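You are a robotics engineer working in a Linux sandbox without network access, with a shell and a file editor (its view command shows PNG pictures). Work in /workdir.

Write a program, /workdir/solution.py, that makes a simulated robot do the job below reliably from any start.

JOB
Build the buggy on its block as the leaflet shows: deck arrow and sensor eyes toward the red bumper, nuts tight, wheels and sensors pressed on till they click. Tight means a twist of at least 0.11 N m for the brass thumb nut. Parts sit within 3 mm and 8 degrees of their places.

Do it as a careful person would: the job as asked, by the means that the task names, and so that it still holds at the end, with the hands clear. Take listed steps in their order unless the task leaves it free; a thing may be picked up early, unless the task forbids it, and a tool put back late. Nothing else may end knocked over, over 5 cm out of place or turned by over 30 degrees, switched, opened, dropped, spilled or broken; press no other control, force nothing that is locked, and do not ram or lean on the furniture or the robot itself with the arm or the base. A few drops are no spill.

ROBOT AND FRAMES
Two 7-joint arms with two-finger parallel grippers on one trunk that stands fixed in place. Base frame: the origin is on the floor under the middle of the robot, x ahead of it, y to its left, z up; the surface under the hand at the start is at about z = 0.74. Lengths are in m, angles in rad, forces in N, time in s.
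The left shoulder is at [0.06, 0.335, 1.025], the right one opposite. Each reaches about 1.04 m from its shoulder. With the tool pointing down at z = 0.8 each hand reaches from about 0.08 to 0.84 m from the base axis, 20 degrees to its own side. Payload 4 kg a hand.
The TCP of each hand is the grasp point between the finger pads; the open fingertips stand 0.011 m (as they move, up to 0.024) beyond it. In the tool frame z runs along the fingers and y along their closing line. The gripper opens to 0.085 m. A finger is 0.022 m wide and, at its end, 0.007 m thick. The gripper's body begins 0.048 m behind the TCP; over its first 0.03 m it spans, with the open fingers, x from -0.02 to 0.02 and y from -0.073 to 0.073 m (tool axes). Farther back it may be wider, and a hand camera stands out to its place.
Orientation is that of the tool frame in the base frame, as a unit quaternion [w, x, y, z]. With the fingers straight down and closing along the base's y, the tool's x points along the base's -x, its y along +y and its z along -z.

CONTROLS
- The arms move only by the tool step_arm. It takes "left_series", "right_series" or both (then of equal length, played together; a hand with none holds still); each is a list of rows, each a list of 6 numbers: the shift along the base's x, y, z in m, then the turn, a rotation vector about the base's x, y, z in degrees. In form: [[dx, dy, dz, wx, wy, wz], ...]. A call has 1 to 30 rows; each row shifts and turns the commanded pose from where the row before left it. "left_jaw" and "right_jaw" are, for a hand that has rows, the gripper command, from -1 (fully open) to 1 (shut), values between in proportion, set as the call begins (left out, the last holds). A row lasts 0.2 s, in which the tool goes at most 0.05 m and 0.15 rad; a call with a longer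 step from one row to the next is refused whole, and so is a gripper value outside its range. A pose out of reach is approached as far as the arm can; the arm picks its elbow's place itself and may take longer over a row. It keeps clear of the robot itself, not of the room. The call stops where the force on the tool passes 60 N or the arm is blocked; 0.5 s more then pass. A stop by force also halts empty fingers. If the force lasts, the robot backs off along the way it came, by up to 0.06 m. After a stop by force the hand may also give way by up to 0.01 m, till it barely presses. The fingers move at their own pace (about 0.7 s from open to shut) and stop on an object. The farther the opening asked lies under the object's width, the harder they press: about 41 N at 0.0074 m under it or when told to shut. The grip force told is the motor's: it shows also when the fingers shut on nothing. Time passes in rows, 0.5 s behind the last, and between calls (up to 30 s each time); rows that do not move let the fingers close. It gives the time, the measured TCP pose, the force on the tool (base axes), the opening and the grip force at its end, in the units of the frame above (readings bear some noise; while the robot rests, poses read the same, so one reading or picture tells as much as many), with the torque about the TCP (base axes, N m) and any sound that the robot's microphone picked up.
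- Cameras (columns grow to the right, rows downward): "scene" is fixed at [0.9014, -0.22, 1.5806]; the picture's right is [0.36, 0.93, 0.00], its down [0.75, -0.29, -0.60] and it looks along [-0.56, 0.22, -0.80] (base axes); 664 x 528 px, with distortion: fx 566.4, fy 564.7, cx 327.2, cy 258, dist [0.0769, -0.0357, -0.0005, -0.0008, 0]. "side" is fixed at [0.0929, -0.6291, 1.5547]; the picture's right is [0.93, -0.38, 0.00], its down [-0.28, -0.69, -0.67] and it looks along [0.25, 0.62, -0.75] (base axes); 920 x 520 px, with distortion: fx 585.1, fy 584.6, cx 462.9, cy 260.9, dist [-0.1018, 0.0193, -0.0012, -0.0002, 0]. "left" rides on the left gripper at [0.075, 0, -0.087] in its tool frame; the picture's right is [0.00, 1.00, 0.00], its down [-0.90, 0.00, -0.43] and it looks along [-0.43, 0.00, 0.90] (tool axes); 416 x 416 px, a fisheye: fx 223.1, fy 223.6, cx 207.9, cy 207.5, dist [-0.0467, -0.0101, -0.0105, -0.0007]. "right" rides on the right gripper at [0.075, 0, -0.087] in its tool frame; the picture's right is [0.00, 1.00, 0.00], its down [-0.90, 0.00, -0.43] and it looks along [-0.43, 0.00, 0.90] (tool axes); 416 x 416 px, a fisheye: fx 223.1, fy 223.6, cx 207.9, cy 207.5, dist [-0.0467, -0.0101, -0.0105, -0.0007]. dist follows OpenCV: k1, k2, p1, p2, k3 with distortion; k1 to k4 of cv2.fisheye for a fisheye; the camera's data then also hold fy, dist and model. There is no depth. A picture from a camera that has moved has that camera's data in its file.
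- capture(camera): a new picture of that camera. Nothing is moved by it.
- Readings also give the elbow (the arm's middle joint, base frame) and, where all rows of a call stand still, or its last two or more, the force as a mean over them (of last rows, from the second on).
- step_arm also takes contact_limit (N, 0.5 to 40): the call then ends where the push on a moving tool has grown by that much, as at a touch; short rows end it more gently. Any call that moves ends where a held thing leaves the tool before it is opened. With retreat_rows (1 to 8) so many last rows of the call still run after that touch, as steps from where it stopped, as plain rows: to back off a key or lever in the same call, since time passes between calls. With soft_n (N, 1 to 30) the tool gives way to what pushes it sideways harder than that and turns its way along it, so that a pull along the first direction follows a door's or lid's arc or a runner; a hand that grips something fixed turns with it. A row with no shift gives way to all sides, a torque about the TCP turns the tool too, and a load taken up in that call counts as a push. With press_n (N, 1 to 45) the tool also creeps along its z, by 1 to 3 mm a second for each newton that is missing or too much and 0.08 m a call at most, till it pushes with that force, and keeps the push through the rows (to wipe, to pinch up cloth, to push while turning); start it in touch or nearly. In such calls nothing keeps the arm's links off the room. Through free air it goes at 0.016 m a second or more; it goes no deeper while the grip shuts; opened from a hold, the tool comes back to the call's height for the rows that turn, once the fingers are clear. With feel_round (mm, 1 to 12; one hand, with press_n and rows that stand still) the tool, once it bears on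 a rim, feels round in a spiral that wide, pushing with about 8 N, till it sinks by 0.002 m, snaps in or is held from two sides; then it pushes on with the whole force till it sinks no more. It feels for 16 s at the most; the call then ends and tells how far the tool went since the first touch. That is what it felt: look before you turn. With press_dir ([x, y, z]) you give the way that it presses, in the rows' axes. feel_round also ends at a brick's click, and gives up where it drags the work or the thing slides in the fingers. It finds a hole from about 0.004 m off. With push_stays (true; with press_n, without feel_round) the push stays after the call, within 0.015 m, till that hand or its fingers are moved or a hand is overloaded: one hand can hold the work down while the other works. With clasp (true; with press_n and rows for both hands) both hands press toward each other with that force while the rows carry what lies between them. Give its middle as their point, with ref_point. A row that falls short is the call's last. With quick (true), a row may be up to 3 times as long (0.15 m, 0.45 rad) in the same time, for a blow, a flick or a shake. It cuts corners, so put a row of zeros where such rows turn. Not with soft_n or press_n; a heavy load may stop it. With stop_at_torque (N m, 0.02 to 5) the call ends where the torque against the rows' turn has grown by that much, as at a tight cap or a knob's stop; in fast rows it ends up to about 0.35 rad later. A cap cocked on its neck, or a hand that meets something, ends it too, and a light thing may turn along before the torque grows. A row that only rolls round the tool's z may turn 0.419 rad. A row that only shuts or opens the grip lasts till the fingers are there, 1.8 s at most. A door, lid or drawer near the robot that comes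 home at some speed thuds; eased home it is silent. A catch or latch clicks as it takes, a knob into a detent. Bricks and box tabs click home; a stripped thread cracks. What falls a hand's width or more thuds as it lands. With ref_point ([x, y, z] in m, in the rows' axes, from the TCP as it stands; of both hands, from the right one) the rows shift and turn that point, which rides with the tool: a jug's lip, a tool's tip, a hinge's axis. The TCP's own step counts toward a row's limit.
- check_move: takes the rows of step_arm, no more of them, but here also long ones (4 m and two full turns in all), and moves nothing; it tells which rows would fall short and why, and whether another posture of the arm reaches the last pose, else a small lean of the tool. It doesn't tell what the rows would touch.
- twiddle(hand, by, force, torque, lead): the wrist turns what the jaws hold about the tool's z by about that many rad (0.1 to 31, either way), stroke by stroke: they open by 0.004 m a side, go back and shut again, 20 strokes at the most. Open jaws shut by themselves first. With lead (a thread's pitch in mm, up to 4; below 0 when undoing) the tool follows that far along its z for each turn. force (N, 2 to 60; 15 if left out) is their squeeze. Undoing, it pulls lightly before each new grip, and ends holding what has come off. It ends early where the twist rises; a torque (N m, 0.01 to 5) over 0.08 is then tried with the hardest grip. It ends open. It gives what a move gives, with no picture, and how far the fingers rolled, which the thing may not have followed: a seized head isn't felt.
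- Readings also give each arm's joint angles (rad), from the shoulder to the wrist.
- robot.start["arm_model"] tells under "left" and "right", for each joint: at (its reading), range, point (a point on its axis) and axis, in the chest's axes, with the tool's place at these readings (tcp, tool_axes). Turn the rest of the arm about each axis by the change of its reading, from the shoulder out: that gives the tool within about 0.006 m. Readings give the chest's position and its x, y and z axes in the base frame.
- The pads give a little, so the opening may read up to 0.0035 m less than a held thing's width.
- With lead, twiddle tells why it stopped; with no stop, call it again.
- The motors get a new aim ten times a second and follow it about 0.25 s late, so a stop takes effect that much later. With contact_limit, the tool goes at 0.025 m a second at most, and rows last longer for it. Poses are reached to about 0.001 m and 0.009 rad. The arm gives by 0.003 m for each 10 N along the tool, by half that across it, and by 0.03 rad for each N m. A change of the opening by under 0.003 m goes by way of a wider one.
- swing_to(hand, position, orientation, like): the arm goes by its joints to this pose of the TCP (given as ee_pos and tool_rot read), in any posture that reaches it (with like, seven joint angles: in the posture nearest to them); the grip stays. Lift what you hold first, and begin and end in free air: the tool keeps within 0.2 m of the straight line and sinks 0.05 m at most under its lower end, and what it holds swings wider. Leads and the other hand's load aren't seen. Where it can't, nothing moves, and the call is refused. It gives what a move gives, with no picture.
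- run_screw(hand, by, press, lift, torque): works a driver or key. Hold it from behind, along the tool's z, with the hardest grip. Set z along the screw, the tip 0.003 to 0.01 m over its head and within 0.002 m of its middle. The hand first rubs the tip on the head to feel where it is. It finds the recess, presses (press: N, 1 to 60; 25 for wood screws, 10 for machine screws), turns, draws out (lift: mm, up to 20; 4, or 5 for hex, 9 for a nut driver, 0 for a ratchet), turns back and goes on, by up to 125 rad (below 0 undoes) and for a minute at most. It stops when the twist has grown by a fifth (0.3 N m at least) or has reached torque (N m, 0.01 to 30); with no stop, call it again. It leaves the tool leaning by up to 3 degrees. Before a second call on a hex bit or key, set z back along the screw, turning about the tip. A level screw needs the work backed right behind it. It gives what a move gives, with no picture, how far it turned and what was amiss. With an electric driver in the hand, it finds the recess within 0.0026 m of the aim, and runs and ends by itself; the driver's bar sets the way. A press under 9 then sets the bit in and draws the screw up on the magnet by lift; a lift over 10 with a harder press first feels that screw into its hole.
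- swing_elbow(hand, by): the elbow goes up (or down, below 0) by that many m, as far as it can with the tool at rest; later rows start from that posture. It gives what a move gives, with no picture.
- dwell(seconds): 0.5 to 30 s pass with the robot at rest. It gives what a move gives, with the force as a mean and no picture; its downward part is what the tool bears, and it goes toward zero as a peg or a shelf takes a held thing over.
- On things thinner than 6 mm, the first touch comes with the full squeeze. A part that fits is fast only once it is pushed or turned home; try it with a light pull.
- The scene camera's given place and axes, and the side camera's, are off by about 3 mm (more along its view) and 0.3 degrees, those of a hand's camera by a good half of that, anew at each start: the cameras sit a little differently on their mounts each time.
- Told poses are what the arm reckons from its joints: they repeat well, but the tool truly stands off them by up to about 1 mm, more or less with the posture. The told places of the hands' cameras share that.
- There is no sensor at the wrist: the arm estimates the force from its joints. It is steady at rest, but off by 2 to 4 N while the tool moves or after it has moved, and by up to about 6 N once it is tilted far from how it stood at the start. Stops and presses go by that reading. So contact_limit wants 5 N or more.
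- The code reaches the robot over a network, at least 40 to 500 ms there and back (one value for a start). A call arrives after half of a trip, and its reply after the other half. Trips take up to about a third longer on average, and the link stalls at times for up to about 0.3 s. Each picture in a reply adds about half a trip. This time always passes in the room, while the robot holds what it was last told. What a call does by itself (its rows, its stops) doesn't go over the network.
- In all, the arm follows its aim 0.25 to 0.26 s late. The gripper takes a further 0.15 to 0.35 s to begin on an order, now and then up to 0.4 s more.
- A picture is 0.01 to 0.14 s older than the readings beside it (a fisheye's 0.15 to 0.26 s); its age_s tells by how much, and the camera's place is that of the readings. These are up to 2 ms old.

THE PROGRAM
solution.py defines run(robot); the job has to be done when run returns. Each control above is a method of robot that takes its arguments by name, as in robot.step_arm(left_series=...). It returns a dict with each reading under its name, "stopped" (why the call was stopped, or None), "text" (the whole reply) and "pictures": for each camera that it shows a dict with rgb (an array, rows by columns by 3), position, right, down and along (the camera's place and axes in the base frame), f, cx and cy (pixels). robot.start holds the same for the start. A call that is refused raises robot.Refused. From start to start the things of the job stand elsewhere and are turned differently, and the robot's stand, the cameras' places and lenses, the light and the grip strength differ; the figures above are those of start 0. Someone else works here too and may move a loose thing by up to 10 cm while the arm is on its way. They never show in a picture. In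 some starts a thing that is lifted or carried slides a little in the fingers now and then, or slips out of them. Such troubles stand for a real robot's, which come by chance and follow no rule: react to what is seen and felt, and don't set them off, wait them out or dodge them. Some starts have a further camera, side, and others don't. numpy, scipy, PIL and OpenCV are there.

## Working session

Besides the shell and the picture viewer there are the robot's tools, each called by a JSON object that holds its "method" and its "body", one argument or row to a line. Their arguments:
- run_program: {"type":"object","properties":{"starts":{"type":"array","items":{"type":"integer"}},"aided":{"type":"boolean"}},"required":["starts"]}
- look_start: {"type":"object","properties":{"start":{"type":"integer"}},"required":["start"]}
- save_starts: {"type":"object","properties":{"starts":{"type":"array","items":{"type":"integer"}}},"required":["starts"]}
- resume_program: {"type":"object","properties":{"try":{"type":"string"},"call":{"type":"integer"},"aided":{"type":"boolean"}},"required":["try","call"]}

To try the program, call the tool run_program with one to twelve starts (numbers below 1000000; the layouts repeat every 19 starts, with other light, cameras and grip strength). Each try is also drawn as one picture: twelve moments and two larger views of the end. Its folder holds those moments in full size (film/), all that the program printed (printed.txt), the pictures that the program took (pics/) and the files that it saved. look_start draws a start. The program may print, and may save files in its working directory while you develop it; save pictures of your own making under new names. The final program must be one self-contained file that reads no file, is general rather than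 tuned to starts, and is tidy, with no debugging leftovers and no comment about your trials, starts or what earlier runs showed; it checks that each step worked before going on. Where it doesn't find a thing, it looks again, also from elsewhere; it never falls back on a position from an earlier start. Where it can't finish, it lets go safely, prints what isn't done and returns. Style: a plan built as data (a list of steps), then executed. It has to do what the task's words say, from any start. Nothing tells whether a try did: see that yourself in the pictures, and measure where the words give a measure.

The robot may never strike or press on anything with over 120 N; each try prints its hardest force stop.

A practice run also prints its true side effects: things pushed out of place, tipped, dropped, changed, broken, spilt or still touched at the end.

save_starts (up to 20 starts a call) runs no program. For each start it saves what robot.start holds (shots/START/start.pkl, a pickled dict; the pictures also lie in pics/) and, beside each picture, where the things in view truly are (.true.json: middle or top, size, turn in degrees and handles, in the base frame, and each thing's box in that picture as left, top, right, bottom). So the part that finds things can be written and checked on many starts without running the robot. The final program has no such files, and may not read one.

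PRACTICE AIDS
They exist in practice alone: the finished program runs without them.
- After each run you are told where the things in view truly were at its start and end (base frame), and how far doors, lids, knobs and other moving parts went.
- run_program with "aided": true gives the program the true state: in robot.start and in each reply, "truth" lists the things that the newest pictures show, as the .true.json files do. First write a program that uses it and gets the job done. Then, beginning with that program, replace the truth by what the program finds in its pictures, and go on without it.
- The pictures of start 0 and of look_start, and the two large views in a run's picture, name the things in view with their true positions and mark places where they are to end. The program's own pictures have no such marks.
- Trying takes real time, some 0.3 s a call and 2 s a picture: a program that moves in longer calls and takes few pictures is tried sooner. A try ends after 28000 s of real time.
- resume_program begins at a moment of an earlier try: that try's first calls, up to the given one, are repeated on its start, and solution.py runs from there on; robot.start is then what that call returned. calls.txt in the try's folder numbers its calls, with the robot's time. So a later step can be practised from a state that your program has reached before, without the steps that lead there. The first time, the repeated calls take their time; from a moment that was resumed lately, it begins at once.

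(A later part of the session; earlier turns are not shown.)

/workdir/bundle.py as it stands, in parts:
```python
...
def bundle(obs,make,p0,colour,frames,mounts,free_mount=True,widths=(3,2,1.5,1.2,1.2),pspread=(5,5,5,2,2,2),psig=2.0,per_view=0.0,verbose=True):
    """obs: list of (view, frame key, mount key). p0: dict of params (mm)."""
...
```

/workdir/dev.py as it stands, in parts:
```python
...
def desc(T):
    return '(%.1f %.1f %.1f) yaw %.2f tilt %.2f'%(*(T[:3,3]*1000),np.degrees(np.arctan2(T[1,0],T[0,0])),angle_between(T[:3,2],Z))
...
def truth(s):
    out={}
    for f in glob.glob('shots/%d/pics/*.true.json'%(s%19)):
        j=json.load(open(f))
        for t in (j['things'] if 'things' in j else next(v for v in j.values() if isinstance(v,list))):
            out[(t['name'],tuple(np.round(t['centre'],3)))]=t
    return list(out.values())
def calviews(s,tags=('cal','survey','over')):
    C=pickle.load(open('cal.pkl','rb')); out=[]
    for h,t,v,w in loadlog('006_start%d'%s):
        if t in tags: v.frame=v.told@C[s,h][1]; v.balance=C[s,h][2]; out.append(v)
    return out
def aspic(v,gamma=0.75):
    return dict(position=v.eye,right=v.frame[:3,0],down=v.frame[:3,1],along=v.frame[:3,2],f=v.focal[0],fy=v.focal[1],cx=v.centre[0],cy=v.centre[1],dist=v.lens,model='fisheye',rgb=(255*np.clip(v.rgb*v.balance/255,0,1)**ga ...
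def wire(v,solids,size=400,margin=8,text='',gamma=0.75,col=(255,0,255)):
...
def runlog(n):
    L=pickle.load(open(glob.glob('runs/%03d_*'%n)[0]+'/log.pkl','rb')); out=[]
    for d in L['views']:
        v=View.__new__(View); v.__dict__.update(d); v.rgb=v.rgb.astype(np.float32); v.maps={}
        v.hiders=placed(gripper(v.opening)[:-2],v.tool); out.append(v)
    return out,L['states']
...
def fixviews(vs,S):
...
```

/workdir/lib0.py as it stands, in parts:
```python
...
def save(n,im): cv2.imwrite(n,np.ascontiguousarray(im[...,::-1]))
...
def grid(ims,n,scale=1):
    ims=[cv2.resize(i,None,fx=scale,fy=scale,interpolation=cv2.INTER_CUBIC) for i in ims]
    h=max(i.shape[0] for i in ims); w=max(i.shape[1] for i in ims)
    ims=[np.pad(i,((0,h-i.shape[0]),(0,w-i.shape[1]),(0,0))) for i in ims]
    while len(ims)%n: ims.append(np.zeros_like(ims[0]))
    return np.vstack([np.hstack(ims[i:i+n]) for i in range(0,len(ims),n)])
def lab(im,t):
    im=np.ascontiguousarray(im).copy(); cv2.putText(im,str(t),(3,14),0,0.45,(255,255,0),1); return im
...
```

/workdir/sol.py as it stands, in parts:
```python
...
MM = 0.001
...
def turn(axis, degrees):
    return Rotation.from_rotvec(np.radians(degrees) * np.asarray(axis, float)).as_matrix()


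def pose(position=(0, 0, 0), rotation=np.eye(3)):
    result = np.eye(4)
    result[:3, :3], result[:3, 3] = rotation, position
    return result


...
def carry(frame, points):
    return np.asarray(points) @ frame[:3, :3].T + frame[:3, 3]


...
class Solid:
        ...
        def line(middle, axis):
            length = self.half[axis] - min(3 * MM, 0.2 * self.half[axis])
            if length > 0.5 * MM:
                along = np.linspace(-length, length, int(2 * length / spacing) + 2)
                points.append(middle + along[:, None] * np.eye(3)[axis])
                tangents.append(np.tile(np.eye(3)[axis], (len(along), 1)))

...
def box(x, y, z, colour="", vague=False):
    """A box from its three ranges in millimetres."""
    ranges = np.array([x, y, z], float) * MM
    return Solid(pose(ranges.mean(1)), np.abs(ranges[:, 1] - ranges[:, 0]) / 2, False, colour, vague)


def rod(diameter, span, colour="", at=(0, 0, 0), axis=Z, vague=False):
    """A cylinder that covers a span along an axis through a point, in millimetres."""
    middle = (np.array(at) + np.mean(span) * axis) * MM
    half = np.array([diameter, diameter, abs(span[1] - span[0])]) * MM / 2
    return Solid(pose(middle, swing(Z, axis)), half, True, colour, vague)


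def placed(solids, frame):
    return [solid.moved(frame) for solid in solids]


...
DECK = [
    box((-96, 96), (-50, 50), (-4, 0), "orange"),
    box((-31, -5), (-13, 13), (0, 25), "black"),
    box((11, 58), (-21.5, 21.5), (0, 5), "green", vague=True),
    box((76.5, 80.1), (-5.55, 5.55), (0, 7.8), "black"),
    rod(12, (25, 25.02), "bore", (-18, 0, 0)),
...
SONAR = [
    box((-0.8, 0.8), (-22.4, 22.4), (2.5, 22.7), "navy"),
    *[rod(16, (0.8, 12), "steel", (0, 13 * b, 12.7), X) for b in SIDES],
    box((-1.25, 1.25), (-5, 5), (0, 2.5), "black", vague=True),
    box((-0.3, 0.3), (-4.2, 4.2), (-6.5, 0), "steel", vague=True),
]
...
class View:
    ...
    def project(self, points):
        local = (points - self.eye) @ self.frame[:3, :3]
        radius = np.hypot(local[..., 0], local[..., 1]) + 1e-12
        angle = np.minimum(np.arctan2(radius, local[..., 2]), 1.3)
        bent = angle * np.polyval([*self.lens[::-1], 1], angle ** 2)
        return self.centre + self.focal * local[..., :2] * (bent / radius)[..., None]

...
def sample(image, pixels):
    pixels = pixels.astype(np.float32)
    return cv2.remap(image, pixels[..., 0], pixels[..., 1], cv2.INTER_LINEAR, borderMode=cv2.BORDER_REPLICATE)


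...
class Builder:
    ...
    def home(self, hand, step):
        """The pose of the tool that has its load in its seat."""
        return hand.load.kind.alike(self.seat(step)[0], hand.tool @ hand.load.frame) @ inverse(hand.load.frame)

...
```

```bash
cd /workdir
cut -c1-290 runs/012_start0/printed.txt | sed -n '13,100p' | sed 's/off aim.*//'
```

```text
 load [ 0.2 -0.2 -1.5] mm [-0.03 -1.56 -0.11] deg 0.2454424662344955
hold [398.5  98.6 829.5] y-135 l[-32.  -0.] 1.1379868907745214
  #319 t710 step_ l n16 {'left_jaw': 1.0} -> [398.6 121.6 867.3] w0.0 F[ 2.4 -1.4  0.1]  
  #320 t712 step_ l n3  -> [399.1  98.4 833.3] w0.0 F[ 2.  -1.   1.6]  
True True
  #321 t713 step_ l n4 {'contact_limit': 6} -> [398.2  98.5 826.3] w0.0 F[ 2.5 -0.1  3.3]  
holder [-0.3 -0.1 -3.2] mm [ 0.07 -0.33 -0.15] deg
  #322 t716 step_ l n10 {'press_n': 35, 'press_dir': [-0.0, -0.0, -1.0], 'push_stays': True} -> [398.5  98.2 824.4] w0.0 F[-3.7  2.2 36.8]  
holder [-0.  -0.4 -5.1] mm [-0.42 -1.11 -0.37] deg
  #323 look 2 clicks [520.6 -41.3 793.7] y-4 l[ -1. -15.] 
 buggy [ 0.7 -0.7 -0. ] mm [ 0.05 -0.   -0.13] deg (430.7 28.3 775.4) yaw -93.7 tilt 0.2 0.44895166403346637 252
  #324 t718 step_ r n2  -> [515.3 -39.3 794.6] w60.5 F[2.  1.1 0.6]  
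  #325 t719 step_ r n1  -> [512.2 -39.2 794.8] w60.5 F[ 1.5 -0.3  2.2]  
  #326 t724 step_ r n22 {'contact_limit': 6} -> [498.4 -37.5 794.8] w60.5 F[4.2 1.3 1.7] STOP row 18 (right hand): the force on the tool changed by as much as heard: snap
touch [ 4.8 -0.1  0.5] mm [-0.02 -0.39 -0.13] deg
  #327 t734 step_ r n10 {'press_n': 10, 'press_dir': [-1.0, 0.06, 0.0], 'feel_round': 3} -> [492.3 -41.7 795.5] w60.0 F[3.9 0.6 0. ] STOP row 10 (right hand): it sank and bears again, or is held from tw the right tool went since the first touch: [-0.0058, -0.004, 0.0005]
pressed 10 [-1.3 -4.3  1.2] mm [ 0.76 -0.77 -1.76] deg
  #328 t737 step_ r n10 {'press_n': 15, 'press_dir': [-1.0, 0.06, 0.0]} -> [491.4 -42.5 796.1] w60.0 F[14.1  1.2 -1.2]  
pressed 15 [-2.2 -5.1  1.8] mm [ 0.75 -1.58 -1.88] deg
  #329 t740 step_ r n10 {'press_n': 22, 'press_dir': [-1.0, 0.06, 0.0]} -> [489.6 -43.1 798.7] w60.0 F[21.7  0.9  1.1]  
pressed 22 [-4.  -5.7  4.4] mm [ 0.65 -2.03 -2.12] deg
  #330 t742 step_ r n10 {'press_n': 30, 'press_dir': [-1.0, 0.06, 0.0]} -> [486.1 -43.4 802. ] w60.0 F[27.8 -0.5  5.3]  
pressed 30 [-7.5 -6.   7.7] mm [ 0.67 -2.5  -2.35] deg
  #331 t744 step_ r n3  -> [484.6 -43.4 802.8] w60.0 F[24.3 -0.8  7.8]  
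rest [-9.  -6.   8.5] mm [ 0.44 -2.49 -2.38] deg
  #332 look 3 clicks [484.6 -43.4 802.8] y-6 l[ -1. -17.] 
  #333 t746 step_ r n1 {'right_jaw': -0.58} -> [477.4 -44.9 798.7] w66.5 F[13.6 -3.2  4. ]  heard: pop
  #334 t748 step_ r n6  -> [456.4 -40.3 838.7] w66.7 F[-0.4  1.1 -0.8]  
  #335 look 4 clicks [456.4 -40.3 838.7] y-6 l[ -0. -16.] 
 buggy [-3.   1.1  0. ] mm [-0.01  0.    1.89] deg (427.8 29.4 775.4) yaw -91.8 tilt 0.2 0.07158664017161971 865
  #336 t751 step_ l n4  -> [397.6 123.  849.9] w0.0 F[ 1.5 -0.1 -0.5]  
  #337 t754 step_ l n13  -> [ 420.   419.3 1059.9] w0.0 F[1.5 0.8 0.1]  
  #338 t762 step_ r n30 {'right_jaw': -1.0} -> [486.1 -48.4 852.7] w85.2 F[ 0.3 -1.5  0.8]  
  #339 t765 step_ r n9 {'right_jaw': -1.0} -> [492.1 -50.6 833. ] w85.2 F[ 1.4 -1.2 -0.5]  
  #340 look 5 look_from [492.1 -50.6 833. ] y100 l[20.  3.] 
  #341 t771 step_ r n23 {'right_jaw': -1.0} -> [502.2 -22.  832.8] w85.2 F[1.5 0.9 0.2]  
  #342 look 6 look_from [502.2 -22.  832.8] y-140 l[-13.  15.] 
  #343 t777 step_ r n23 {'right_jaw': -1.0} -> [473.1 -27.7 833. ] w85.2 F[1.3 0.9 0.6]  
  #344 look 7 look_from [473.1 -27.7 833. ] y-20 l[ -7. -19.] 
 plan wheel (510.0 -248.8 777.9) yaw -0.4 tilt 90.0 1.4s right cost 0.6 grip 0.5 m5 pick [ 506.  -248.8  784.5] y180 l[-0. -0.] place [357.9 -30.  792.9] y178 l[0. 0.]
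  #345 t785 step_ r n26 {'right_jaw': -0.65} -> [ 505.9 -247.7  829.3] w70.3 F[-0.9  1.3  1. ]  
  #346 look 8 pick [ 505.9 -247.7  829.3] y180 l[ 0. -0.] 
 locate True [0.1 0.8 0. ] mm [-0.   -0.    0.53] deg (510.2 -247.9 777.9) yaw -0.2 tilt 90.0
  #347 t787 step_ r n1  -> [ 506.5 -247.5  814.5] w70.3 F[ 2.3 -0.3  0.6]  
  #348 t789 step_ r n8 {'contact_limit': 8} -> [ 506.  -247.6  784.2] w70.3 F[-0.3 -0.2  1.2]  
  #349 t792 step_ r n1 {'right_jaw': 1.0} -> [ 506.4 -247.8  784.6] w60.0 F[0.4 1.2 0.5]  
  #350 t793 step_ r n2  -> [ 506.7 -247.5  804.2] w60.0 F[0.2 0.8 0. ]  
  #351 t796 step_ r n13  -> [328.4 -28.7 793.9] w60.0 F[ 0.9 -1.7  2.8]  
  #352 look 9 bring [328.4 -28.7 793.9] y179 l[0. 0.] 
 buggy [-4.7 -2.7 -0. ] mm [-0.   -0.   -1.71] deg (423.0 26.7 775.4) yaw -93.5 tilt 0.2 0.04144556199008737 330
 load [-0.9  0.  -0.7] mm [-0.04 -3.56  0.6 ] deg 0.3607040122783105
hold [468.5  89.7 829.1] y180 l[-26.  18.] 1.1401957958408175
  #353 t801 step_ l n14 {'left_jaw': 1.0} -> [482.  108.5 867.3] w0.0 F[1.5 0.1 0.6]  
  #354 t802 step_ l n3  -> [468.9  89.1 833. ] w0.0 F[0.9 0.6 2.5]  
True True
  #355 t804 step_ l n4 {'contact_limit': 6} -> [469.1  89.7 825.8] w0.0 F[0.2 0.3 2.4]  
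holder [ 0.6  0.  -3.3] mm [ 0.2  -0.05 -0.14] deg
  #356 t807 step_ l n10 {'press_n': 35, 'press_dir': [-0.0, -0.0, -1.0], 'push_stays': True} -> [469.7  89.6 823.8] w0.0 F[-6.3  3.9 35.5]  
holder [ 1.2 -0.1 -5.3] mm [-0.63 -0.3  -0.18] deg
  #357 look 10 clicks [328.4 -28.7 793.9] y179 l[0. 0.] 
 buggy [-0.7 -0.8  0. ] mm [-0.01 -0.   -0.71] deg (422.4 25.9 775.4) yaw -94.2 tilt 0.2 0.061136234732530007 321
  #358 t809 step_ r n1  -> [329.1 -29.1 792.3] w60.0 F[1.2 0.6 1.2]  
  #359 t810 step_ r n1  -> [331.4 -29.5 792.8] w60.0 F[-0.4  0.   0.4]  
  #360 t812 step_ r n22 {'contact_limit': 6} -> [335.6 -30.4 793.7] w60.0 F[ 0.8 -2.5  0.5] STOP row 8 (right hand): the force on the tool changed by as much as  
touch [-14.7   0.1   0.7] mm [-0.11 -0.04 -0.06] deg
  #361 t818 step_ r n10 {'press_n': 10, 'press_dir': [1.0, -0.06, -0.0], 'feel_round': 3} -> [342.2 -34.3 795. ] w60.0 F[ 0.8 -0.8  0. ] STOP row 10 (right hand): it sank and bears again, or is held from tw the right tool went since the first touch: [0.006, -0.0037, 0.0014]
pressed 10 [-8.1 -3.8  2. ] mm [-0.09  0.65 -0.4 ] deg
  #362 t821 step_ r n10 {'press_n': 15, 'press_dir': [1.0, -0.06, -0.0]} -> [349.6 -38.3 794.5] w60.0 F[-13.4  -4.7   4.7]  
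pressed 15 [-0.7 -7.8  1.5] mm [-0.63  1.59 -0.74] deg
  #363 t824 step_ r n10 {'press_n': 22, 'press_dir': [1.0, -0.06, -0.0]} -> [359.6 -42.4 794.1] w60.0 F[-20.3 -11.4   8.5]  
pressed 22 [  9.3 -11.9   1.1] mm [-0.84  1.94 -0.63] deg
  #364 t826 step_ r n10 {'press_n': 30, 'press_dir': [1.0, -0.06, -0.0]} -> [370.9 -45.9 793.7] w60.5 F[-25.9 -11.7   7.6]  
pressed 30 [ 20.6 -15.4   0.7] mm [-1.39  2.65  0.63] deg
  #365 t828 step_ r n3  -> [372.6 -46.1 793.7] w60.5 F[-24.1 -12.4   9.2]  
rest [ 22.3 -15.6   0.7] mm [-1.28  2.41  0.52] deg
  #366 look 11 clicks [372.6 -46.1 793.7] y176 l[-1.  3.] 
  #367 t830 step_ r n1 {'right_jaw': -0.59} -> [379.3 -44.4 790.9] w69.1 F[-13.7 -10.3   0.9]  
  #368 t832 step_ r n6  -> [390.7 -36.6 839.1] w67.9 F[ 0.4  0.4 -1. ]  
  #369 look 12 clicks [390.7 -36.6 839.1] y175 l[-0.  1.] 
 buggy [ 0.9 -4.7 -0. ] mm [-0.01 -0.    0.86] deg (423.2 21.2 775.4) yaw -93.3 tilt 0.2 0.09196745637027891 829
  #370 t835 step_ l n4  -> [482.7 110.5 842.8] w0.0 F[-0.6 -0.4  1.5]  
  #371 t839 step_ l n11  -> [ 420.7  418.7 1058.7] w0.0 F[2.  1.5 0.6]  
  #372 t844 step_ r n16 {'right_jaw': -1.0} -> [358.7 -53.5 833.2] w84.7 F[0.2 1.3 0.9]  
  #373 look 13 look_from [358.7 -53.5 833.2] y100 l[20.  3.] 
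  #374 t850 step_ r n23 {'right_jaw': -1.0} -> [367.5 -24.2 833.3] w84.7 F[3.1 1.4 0.1]  
  #375 look 14 look_from [367.5 -24.2 833.3] y-140 l[-13.  16.] 
  #376 t857 step_ r n23 {'right_jaw': -1.0} -> [339.2 -30.7 833.3] w84.7 F[ 1.9  0.5 -0.2]  
  #377 look 15 look_from [339.2 -30.7 833.3] y-20 l[ -7. -19.] 
```

```bash
cd /workdir
cut -c1-250 runs/012_start0/printed.txt | sed -n '101,146p' | sed 's/off aim.*//' | grep -v "look_from\|'right_jaw': -1.0"
cat > e12.py <<'EOF'
from dev import *
vs,S=runlog(12)
ims=[lab(cv2.resize(aspic(vs[i])['rgb'],(520,520),interpolation=cv2.INTER_CUBIC),str(i)) for i in (0,2,3,8,9,17)]
save('v/a.png',grid(ims,3))
EOF
python e12.py
```

```text
 plan sonar (590.3 -284.4 746.2) yaw 170.4 tilt 53.5 0.5s right cost 3.2 grip 0.5 m5 pick [ 580.6 -282.8  767.1] y170 l[-1. -8.] place [419.4 -46.3 830.5] y-93 l[-45.   3.]
  #378 t865 step_ r n27 {'right_jaw': -0.29} -> [ 573.6 -281.2  811.2] w54.7 F[1.4 1.6 0.1]  
  #379 look 16 pick [ 573.6 -281.2  811.2] y170 l[-1. -9.] 
 locate True [-0.3  1.3  0. ] mm [-0.    0.    3.31] deg (590.0 -283.1 746.2) yaw 173.7 tilt 53.5
  #380 t866 step_ r n1  -> [ 576.3 -281.1  796.6] w54.7 F[ 1.7  1.9 -0.5]  
  #381 t869 step_ r n8 {'contact_limit': 8} -> [ 579.8 -282.1  767.6] w54.7 F[2.  2.7 2.6]  
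  #382 t871 step_ r n1 {'right_jaw': 1.0} -> [ 579.8 -282.1  767.8] w45.1 F[2.2 2.7 3. ]  
  #383 t872 step_ r n2  -> [ 579.7 -282.2  787.4] w45.1 F[1.8 0.3 0.7]  
  #384 t877 step_ r n22  -> [418.1 -45.8 851.1] w45.1 F[ 5.7  3.1 -1. ]  
  #385 look 17 bring [418.1 -45.8 851.1] y-93 l[-45.   3.] 
 buggy [-0.3 -0.3 -0. ] mm [-0.   -0.01 -0.12] deg (422.9 20.9 775.4) yaw -93.4 tilt 0.2 0.03443305418201318 890
 load [-0.3 -0.   0. ] mm [-0.2   0.04  0.29] deg 0.0
  #386 t880 step_ r n2  -> [418.1 -45.6 845.9] w45.1 F[ 4.1  2.7 -0.8]  
  #387 t881 step_ r n1  -> [419.2 -46.  842.2] w45.1 F[ 4.7  4.4 -1.2]  
  #388 t884 step_ r n14 {'contact_limit': 6} -> [419.6 -45.6 832.7] w45.1 F[ 4.9  3.3 -0.5] STOP row 14 (right hand): the force on the tool changed by as much as 
touch [0.7 0.8 1.4] mm [-0.02 -0.3  -0.21] deg
  #389 t887 step_ r n10 {'press_n': 10, 'press_dir': [-0.0, 0.0, -1.0]} -> [419.6 -45.1 831.2] w45.1 F[3.7 4.1 9.1]  
pressed 10 [ 0.7  1.3 -0.1] mm [-0.2  -0.42 -0.07] deg
  #390 t890 step_ r n10 {'press_n': 15, 'press_dir': [-0.0, 0.0, -1.0]} -> [419.7 -44.8 830.7] w45.1 F[ 3.2  5.  14.2]  
pressed 15 [ 0.8  1.6 -0.6] mm [-0.27 -0.4  -0.25] deg
  #391 t893 step_ r n10 {'press_n': 22, 'press_dir': [-0.0, 0.0, -1.0]} -> [419.9 -44.5 830.1] w45.1 F[ 4.5  3.9 22.1]  
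pressed 22 [ 1.   1.9 -1.2] mm [-0.53 -0.5  -0.29] deg
  #392 t896 step_ r n10 {'press_n': 30, 'press_dir': [-0.0, 0.0, -1.0]} -> [420.  -43.4 827.3] w44.9 F[ 1.   2.8 30.3]  
pressed 30 [ 1.1  3.  -4. ] mm [-0.65 -0.9  -0.22] deg
  #393 t897 step_ r n3  -> [420.2 -43.5 827.3] w44.9 F[ 1.2  2.8 31. ]  
rest [ 1.3  2.9 -4. ] mm [-0.65 -0.9  -0.22] deg
  #394 look 18 clicks [420.2 -43.5 827.3] y-94 l[-45.   2.] 
  #395 t900 step_ r n1 {'right_jaw': -0.22} -> [419.9 -43.3 828.1] w51.6 F[ 3.6  3.1 -4.2]  
  #396 t902 step_ r n6  -> [420.2 -13.7 842.1] w51.6 F[ 4.   4.6 -3.1]  
  #397 look 19 clicks [420.2 -13.7 842.1] y-94 l[-45.   3.] 
 buggy [ 1.1  6.3 -0. ] mm [ 0.01  0.   -0.11] deg (424.0 27.2 775.4) yaw -93.6 tilt 0.2 0.10423555317860693 933
 plan scanner (224.7 -41.9 756.6) yaw 0.0 tilt 0.0 0.1s right cost 0.5 grip 0.0 m5 pick [226.6 -38.6 780.6] y-120 l[-13.   7.] place [427.2  48.1 851.4] y-124 l[-12.   8.]
  #405 t930 step_ r n20 {'right_jaw': -0.27} -> [232.9 -28.2 824.3] w54.5 F[ 1.8  2.1 -1.7]  
  #406 look 23 pick [232.9 -28.2 824.3] y-120 l[-13.   7.] 
 locate True [ 1.1  0.1 -0. ] mm [0.01 0.   0.  ] deg (225.8 -41.8 756.6) yaw 0.0 tilt 0.0
  #407 t932 step_ r n2  -> [231.5 -32.5 809.6] w54.5 F[ 2.3  1.3 -0.4]  
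  #408 t934 step_ r n8 {'contact_limit': 8} -> [228.2 -38.5 780.5] w54.5 F[3.5 1.3 0.3]  
  #409 t936 step_ r n1 {'right_jaw': 1.0} -> [228.2 -38.5 780.7] w43.7 F[ 3.2  1.  -0.5]  
  #410 t937 step_ r n2  -> [228.1 -38.7 800.7] w43.7 F[ 3.1  1.2 -1.1]  
```

View /workdir/v/a.png

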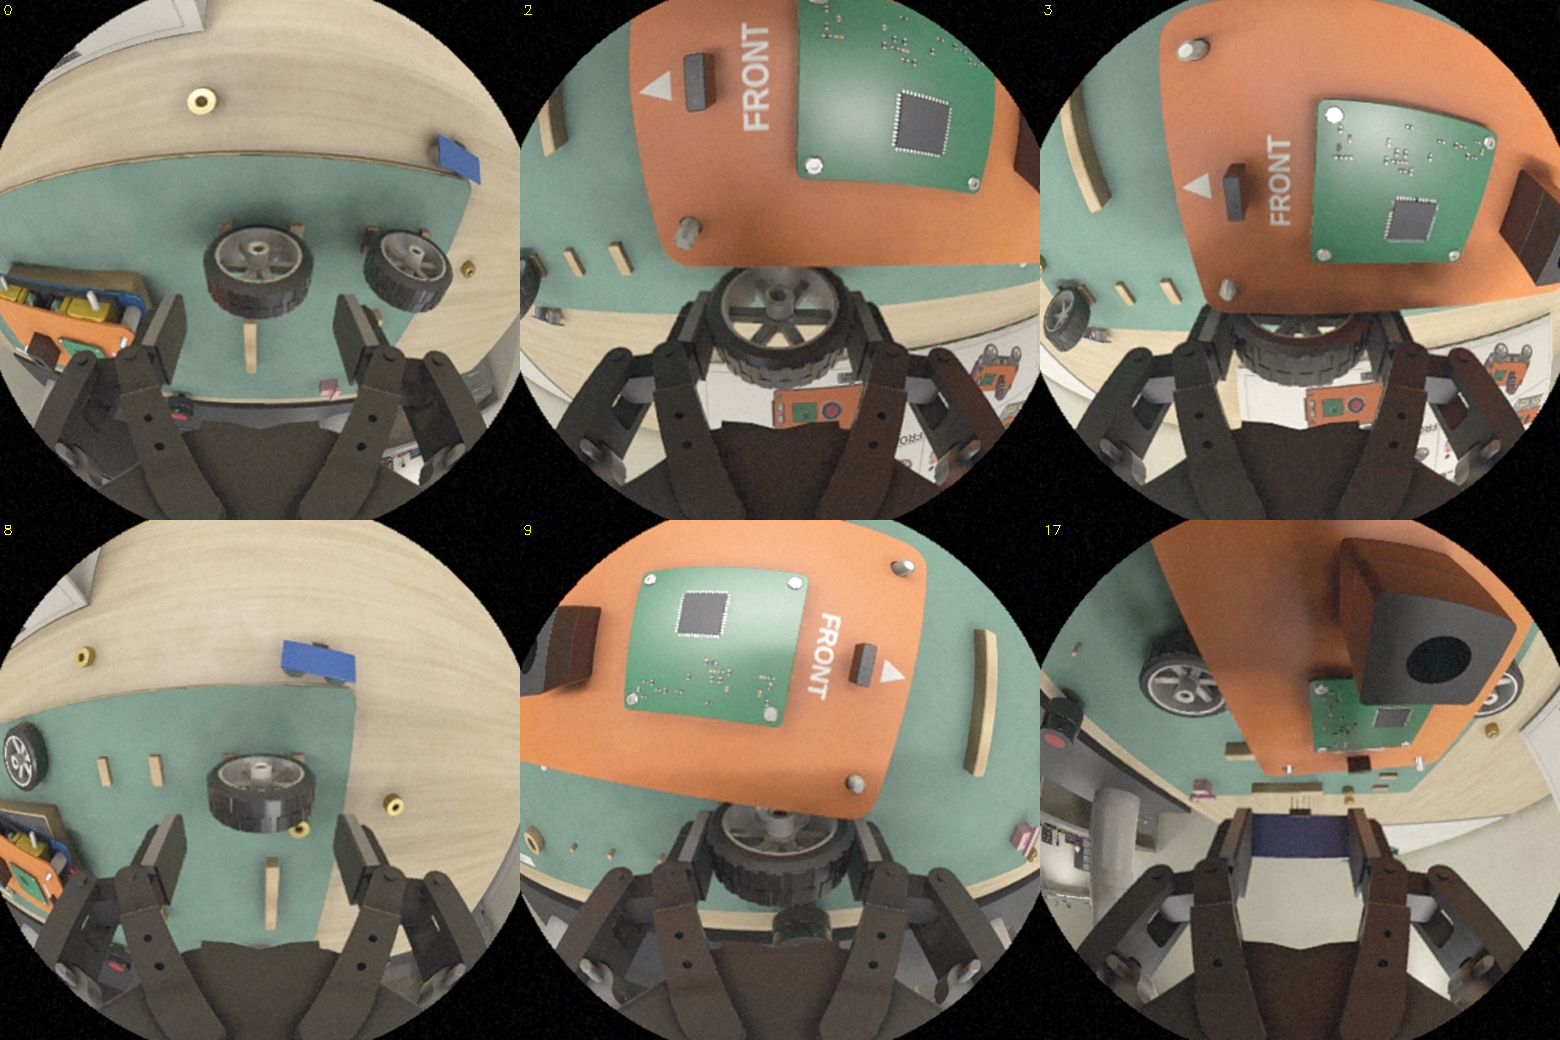

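```bash
cd /workdir && cat > e13.py <<'EOF'
from dev import *
vs,S=runlog(8); fixviews(vs,S['end'])
F=pose((.5903,-.2844,.7462),turn(Z,170.4)@turn(Y,53.5))
ims=[wire(v,placed(SONAR,F),390,25,str(i),col=(255,0,255)) for i,v in enumerate(vs[:5])]
vs2,_=runlog(12); ims.append(wire(vs2[16],placed(SONAR,F),390,25,'hover'))
for s in (2,4,5):
    V=calviews(s); 
    import itertools
    print(s,[ (t['name'],t['centre']) for t in truth(s) if 'son' in t['name'] or 'ultra' in t['name']])
save('v/a.png',grid(ims,3))
EOF
python e13.py; cat d1.py
```

```text
2 []
4 []
5 []
from dev import *
import sol,time,sys
C=pickle.load(open('cal.pkl','rb'))
COUNTS=dict(deck=1,motor=4,battery=1,wheel=4,scanner=1,sonar=1,nut=4,spacer=4)
def dbg(n,p,f,r): print('   ',n,(p*1000).round(),None if f is None else desc(f),round(r,2))
sol.DEBUG=dbg
ims=[]
for s in map(int,sys.argv[1:]):
    vs=calviews(s,('survey',)); T=C[s,'right'][0]; B=Bench(pose([*T[:2,3],0.776],turn(Z,np.degrees(np.arctan2(T[1,0],T[0,0])))))
    t=time.time(); print(B.find_leaflet(vs),desc(B.leaflet[0].frame),time.time()-t)
    for k,n in COUNTS.items():
        t=time.time(); ps=B.search(KINDS[k],vs,n); print(k,len(ps),round(time.time()-t,1))
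        for p in ps[:1 if k in('motor',) else 2 if k=='wheel' else 4]: ims.append(wire(nearest(vs,p.middle,1)[0],p.solids,220,5,k))
    pickle.dump(B,open('bench%d.pkl'%s,'wb'))
save('v/a.png',grid(ims,8))
```

View /workdir/v/a.png

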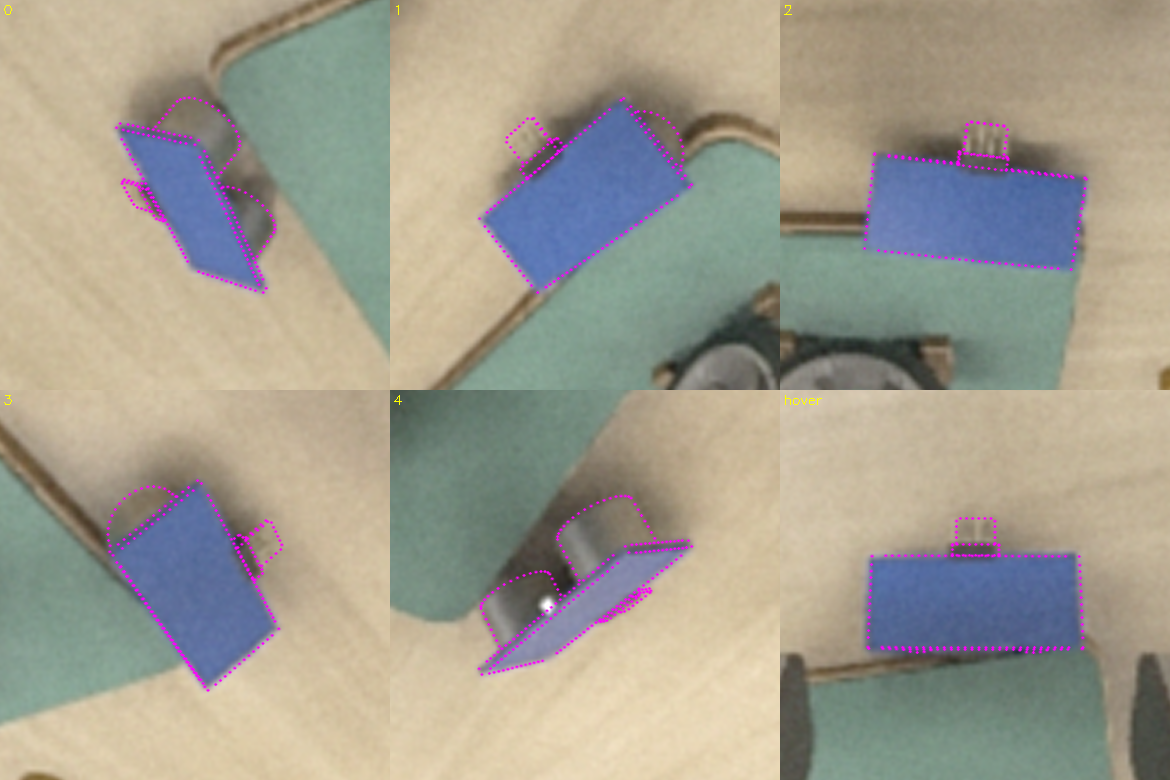

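```bash
cd /workdir && cat bundle.py; head -30 e9.py
```

```text
from dev import *
def owners(solids,pts):
    """solid index and normalised local coords for edge points"""
    best=np.full(len(pts),1e9); own=np.zeros(len(pts),int); loc=np.zeros_like(pts)
    for i,s in enumerate(solids):
        if s.vague: continue
        l=(pts-s.frame[:3,3])@s.frame[:3,:3]
        if s.is_round:
            e=np.abs(np.hypot(l[:,0],l[:,1])-s.half[0])+np.maximum(np.abs(l[:,2])-s.half[2],0)
        else:
            d=np.sort(np.abs(np.abs(l)-s.half),1); e=d[:,0]+d[:,1]+np.maximum(np.abs(l)-s.half,0).sum(1)
        m=e<best; best[m]=e[m]; own[m]=i; loc[m]=(l/s.half)[m]
    return own,loc
def bundle(obs,make,p0,colour,frames,mounts,free_mount=True,widths=(3,2,1.5,1.2,1.2),pspread=(5,5,5,2,2,2),psig=2.0,per_view=0.0,verbose=True):
    """obs: list of (view, frame key, mount key). p0: dict of params (mm)."""
    names=list(p0); fk=list(frames); mk=list(mounts)
    nP,nF,nM=len(names),len(fk),len(mk); nV=len(obs) if per_view else 0
    sig=np.r_[np.full(nP,psig),np.tile(np.r_[np.array(pspread[:3])*MM,np.radians(pspread[3:])],nF),np.tile(np.r_[[2e-3]*3,[0.005]*3] if free_mount else [1e-8]*6,nM),np.tile(np.r_[[per_view*MM]*3,[per_view*0.002]*3],nV)]
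    x=np.zeros(len(sig))
    def unpack(x):
        x=x*sig
        P={n:p0[n]+x[i] for i,n in enumerate(names)}
        F={k:nudged(frames[k],x[nP+6*i:nP+6*i+6]) for i,k in enumerate(fk)}
        M={k:nudged(mounts[k],x[nP+6*nF+6*i:][:6]) for i,k in enumerate(mk)}
        E=x[nP+6*nF+6*nM:].reshape(-1,6) if nV else np.zeros((len(obs),6))
        return P,F,M,E
    for w in widths:
        P,F,M,E=unpack(x); S=make(**P); data=[]
        for j,(v,f,m) in enumerate(obs):
            v.frame=nudged(v.told@M[m],E[j])
            e=visible_edges(v,S,F[f],colour)
            if len(e[0])==0: data.append(None); continue
            px,n,miss,wt=find_edges(v,F[f],e,colour,w)
            own,loc=owners(S,e[0]); k=wt>0.05
            data.append((own[k],loc[k],(px+n*miss[:,None])[k],n[k],wt[k]))
        def res(x):
            P,F,M,E=unpack(x); S=make(**P); out=[]
            Rs=np.array([s.frame[:3,:3] for s in S]); ts=np.array([s.frame[:3,3] for s in S]); hs=np.array([s.half for s in S])
            for j,((v,f,m),d) in enumerate(zip(obs,data)):
                if d is None: continue
                own,loc,px,n,wt=d
                v.frame=nudged(v.told@M[m],E[j])
                pts=np.einsum('nij,nj->ni',Rs[own],loc*hs[own])+ts[own]
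                out.append(((v.project(carry(F[f],pts))-px)*n).sum(1))
            return np.concatenate(out)
        wt=np.concatenate([d[4] for d in data if d is not None])
        r=res(x); J=np.stack([(res(x+1e-2*e)-r)/1e-2 for e in np.eye(len(x))],1)
        st=np.zeros(len(x))
        for sc in np.array([0.8,0.5,0.35,0.3])*w:
            t=wt/(1+((r+J@st)/sc)**2)/0.5**2
            H=J.T*t@J+np.eye(len(x)); st=np.linalg.solve(H,-J.T*t@r-x)
        x=x+st
        if verbose: print(w,len(r),'med',np.median(np.abs(r+J@st)).round(3))
    P,F,M,E=unpack(x); sd=np.sqrt(np.diag(np.linalg.inv(H)))*sig
    if verbose: print(','.join('%s=%.2f'%(n,P[n]) for n in names),'| sd',sd[:nP].round(2))
    for j,(v,f,m) in enumerate(obs): v.frame=nudged(v.told@M[m],E[j])
    return P,F,M,E
from bundle import *
vs,S=runlog(8); M=fixviews(vs,S['end']); cl=[v for v in vs if v.tag[0]=='look_from']; ims=[]
def B(views,make,p0,col,T,**k):
    obs=[(v,0,v.hand) for v in views]
    P,F,_,_=bundle(obs,make,p0,col,{0:T},M,free_mount=False,per_view=0.3,**k); print(desc(F[0]))
    ims.extend(wire(v,placed(make(**P),F[0]),330,8) for v in views[:5]); return P,F[0]
best=[]
for yaw in (150,165,180,195):
  for t in (40,55,70,90):
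    R=turn(Z,yaw)@turn(Y,t); T=pose(np.array([.586,-.285,.753])-R@KINDS['sonar'].middle,R)
    T=slide(cl[:5],SONAR,'navy',T,14,2)[0]; f=fit(cl[:5],SONAR,'navy',T,(5,5,5,15,15,15),8); best.append((f.support,f.frame))
T=max(best,key=lambda b:b[0]); print(T[0],desc(T[1]))
def son(W=22.5,z0=2.5,z1=22.5,d=16,h=12.8,cy=13,cz=12.5):
    return [box((-0.8,0.8),(-W,W),(2.5,z1),"navy"),*[rod(d,(0.8,h),"steel",(0,cy*b,cz),X) for b in SIDES],*SONAR[3:]]
P,F=B(cl[:5],son,dict(W=22.5,z1=22.5,d=16,h=12.8,cy=13,cz=12.5),'navy',T[1],pspread=(3,3,3,5,5,5)); print('lowest',[carry(F,s.corners())[:,2].min().round(4) for s in son(**P)])
def sca(d0=44,h0=14,d1=40,d2=42,h1=28,h2=30,dr=24):
    return [rod(d0,(0,h0),"black"),rod(d1,(h0,h1),"black"),rod(d2,(h1,h2),"black"),rod(dr,(h2,h2+.05),"red"),rod(11.5,(-9,0),"black")]
B(cl[5:10],sca,dict(d0=44,h0=14,d1=40,d2=42,h1=28,h2=30,dr=24),('black',),pose((.2214,-.0445,.749)),pspread=(3,3,2,.5,.5,.1),widths=(4,3,2,1.5,1.2,1.2))
def whe(D=59,w=11,r=45,hd=11,hh=14,bd=5.5):
    return [rod(D,(-w,w),"black"),rod(r,(-w-.02,w+.02),"steel"),rod(hd,(w,hh),"white"),rod(bd,(hh,hh+.02),'bore')]
B(cl[10:15],whe,dict(D=59,w=11,r=45,hd=11,hh=14,bd=5.5),('black',),pose((.510,.216,.778),turn(Y,90)),pspread=(3,3,2,2,2,2))
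def nut(D=16,h=5,b=5.5): return [rod(D,(-h,h),"brass"),rod(b,(-h-.02,h+.02),"bore")]
B(cl[15:20],nut,dict(D=16,h=5,b=5.5),('brass',),pose((.597,-.124,.745)),pspread=(3,3,2,.1,.1,.1))
def deck(hx=78.5,hl=2,hw=5.6,hh=7.5,hy=0):
    return DECK[:3]+[box((hx-hl,hx+hl),(hy-hw,hy+hw),(0,hh),'black')]+DECK[4:]
B(cl[20:25],deck,dict(hx=78.5,hl=2,hw=5.6,hh=7.5,hy=0),('orange',),pose((.39,-.202,.766),turn(Z,-90)),pspread=(2,2,1,.2,.2,1)); del ims[-5:]
v7,S7=runlog(7); M=fixviews(v7,S7['end'])
def cha(sx=86,sy=36,d=4,h=33): return CHASSIS[:-4]+[rod(d,(0,h),'steel',(sx*a,sy*b,0)) for a in SIDES for b in SIDES]
V_=[v for v in v7 if v.tag[1]=='calibrate']
P,F=B(V_,cha,dict(sx=86,sy=36,d=4,h=33),('blue',),pose((.435,.03,.7755),turn(Z,-90)),pspread=(2,2,1,.2,.2,1)); del ims[-5:]
```

```bash
cd /workdir && cat > e14.py <<'EOF'
from bundle import *
vs,S=runlog(8); M=fixviews(vs,S['end']); cl=[v for v in vs if v.tag[0]=='look_from'][20:25]
v9,S9=runlog(9); v12,_=runlog(12)
def deck(x0=11,x1=58,w=21.5,h=5,L=96,W=50,bx=-18,bw=13,bh=25,hd=12):
    return [box((-L,L),(-W,W),(-4,0),'orange'),box((bx-bw,bx+bw),(-bw,bw),(0,bh),'black'),box((x0,x1),(-w,w),(h-1.6,h),'green'),DECK[3],rod(hd,(bh,bh+.02),'bore',(bx,0,0)),*DECK[5:]]
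obs=[(v,0,v.hand) for v in cl]+[(v9[i],1,v9[i].hand) for i in (1,)]+[(v9[i],2,v9[i].hand) for i in (6,7,8,10)]+[(v12[i],1,v12[i].hand) for i in (1,2)]
P,F,_,_=bundle(obs,deck,dict(x0=11,x1=58,w=21.5,h=5,L=96,W=50,bx=-18,bw=13,bh=25,hd=12),('orange',),{0:pose((.39,-.202,.766),turn(Z,-90)),1:pose((.4304,.028,.802),turn(Z,-93.6)),2:pose((.4306,.0275,.802),turn(Z,-93.9))},M,free_mount=False,per_view=0.3,pspread=(2,2,1,.2,.2,1),widths=(6,4,3,2,1.5,1.2,1.2))
for k in F: print(desc(F[k]))
save('v/a.png',grid([wire(v,placed(deck(**P),F[f]),400,8) for v,f,_ in obs[2:10]],4))
EOF
python e14.py
```

```text
6 7007 med 0.31
4 7001 med 0.276
3 6946 med 0.254
2 6818 med 0.225
1.5 6778 med 0.213
1.2 6741 med 0.204
1.2 6731 med 0.202
x0=12.09,x1=60.01,w=21.95,h=4.13,L=95.79,W=49.85,bx=-17.90,bw=12.77,bh=25.92,hd=12.20 | sd [0.05 0.03 0.03 0.04 0.03 0.03 0.06 0.02 0.05 0.05]
(390.1 -201.2 765.6) yaw -89.98 tilt 0.10
(430.4 28.6 801.9) yaw -93.65 tilt 0.08
(430.2 27.9 801.7) yaw -93.87 tilt 0.02
```

View /workdir/v/a.png

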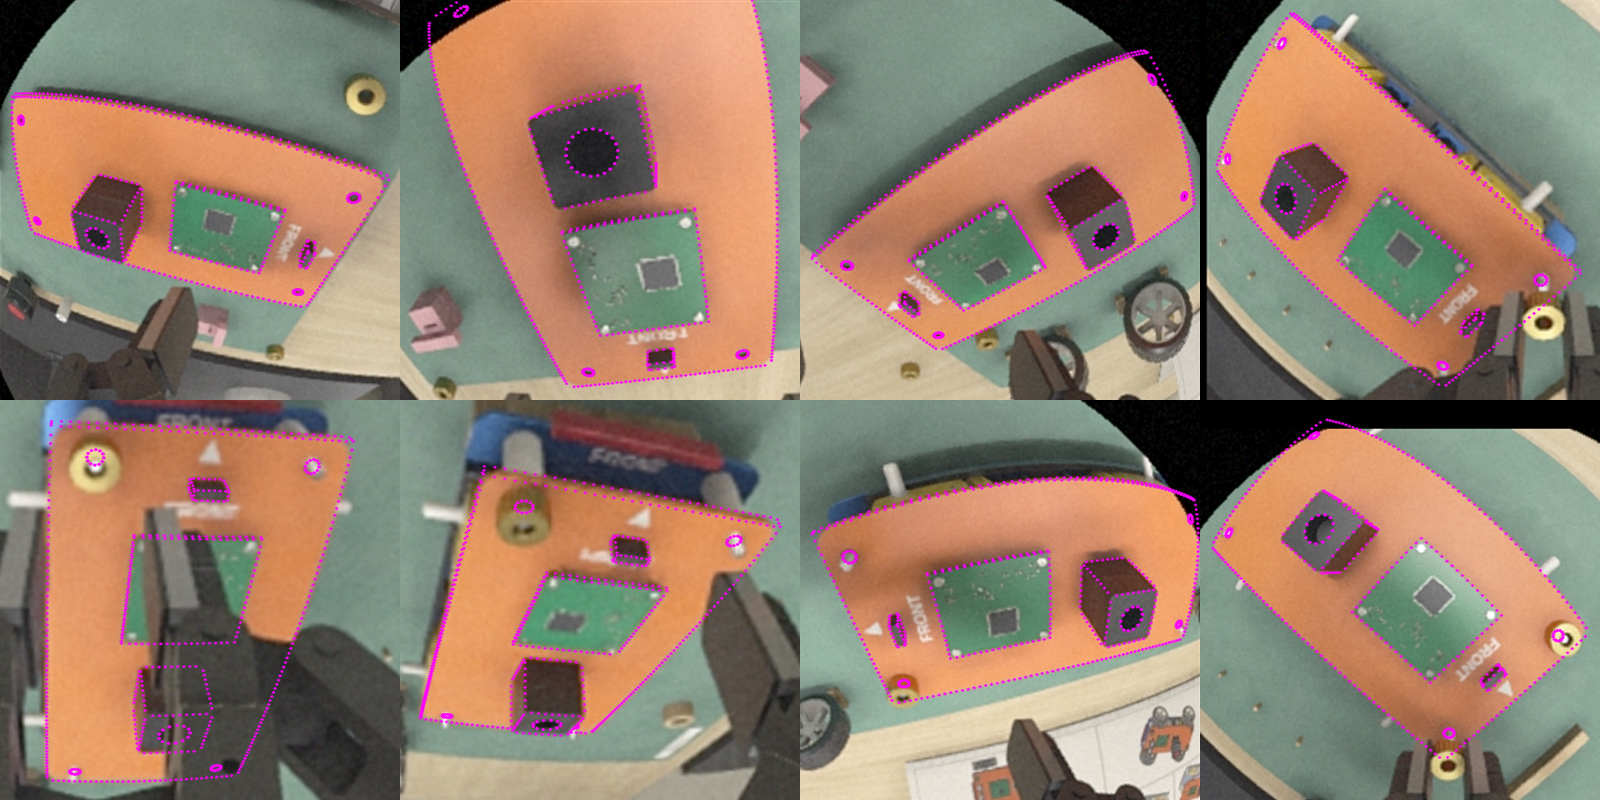

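```bash
cd /workdir && cat > e15.py <<'EOF'
from dev import *
v12,S=runlog(12); v9,_=runlog(9); mat=S['end']['bench']['mat']; ims=[]
for v in (v12[8],v12[9],v9[9],v12[14]):
    xs,ys=np.meshgrid(np.arange(130,340,.4),np.arange(70,-80,-.4)); P=carry(mat,np.stack([xs,ys,0*xs+14],-1)*MM)
    im=sample(aspic(v)['rgb'],v.project(P)).copy()
    for x in range(140,340,20): cv2.line(im,(int((x-130)/.4),0),(int((x-130)/.4),375),(255,0,255),1); cv2.putText(im,str(x),(int((x-130)/.4),12),0,.35,(255,255,0))
    for y in range(-60,70,20): cv2.line(im,(0,int((70-y)/.4)),(525,int((70-y)/.4)),(255,0,255),1); cv2.putText(im,str(y),(0,int((70-y)/.4)),0,.35,(255,255,0))
    ims.append(im)
save('v/a.png',grid(ims,2))
EOF
python e15.py
```

```text
(no output)
```

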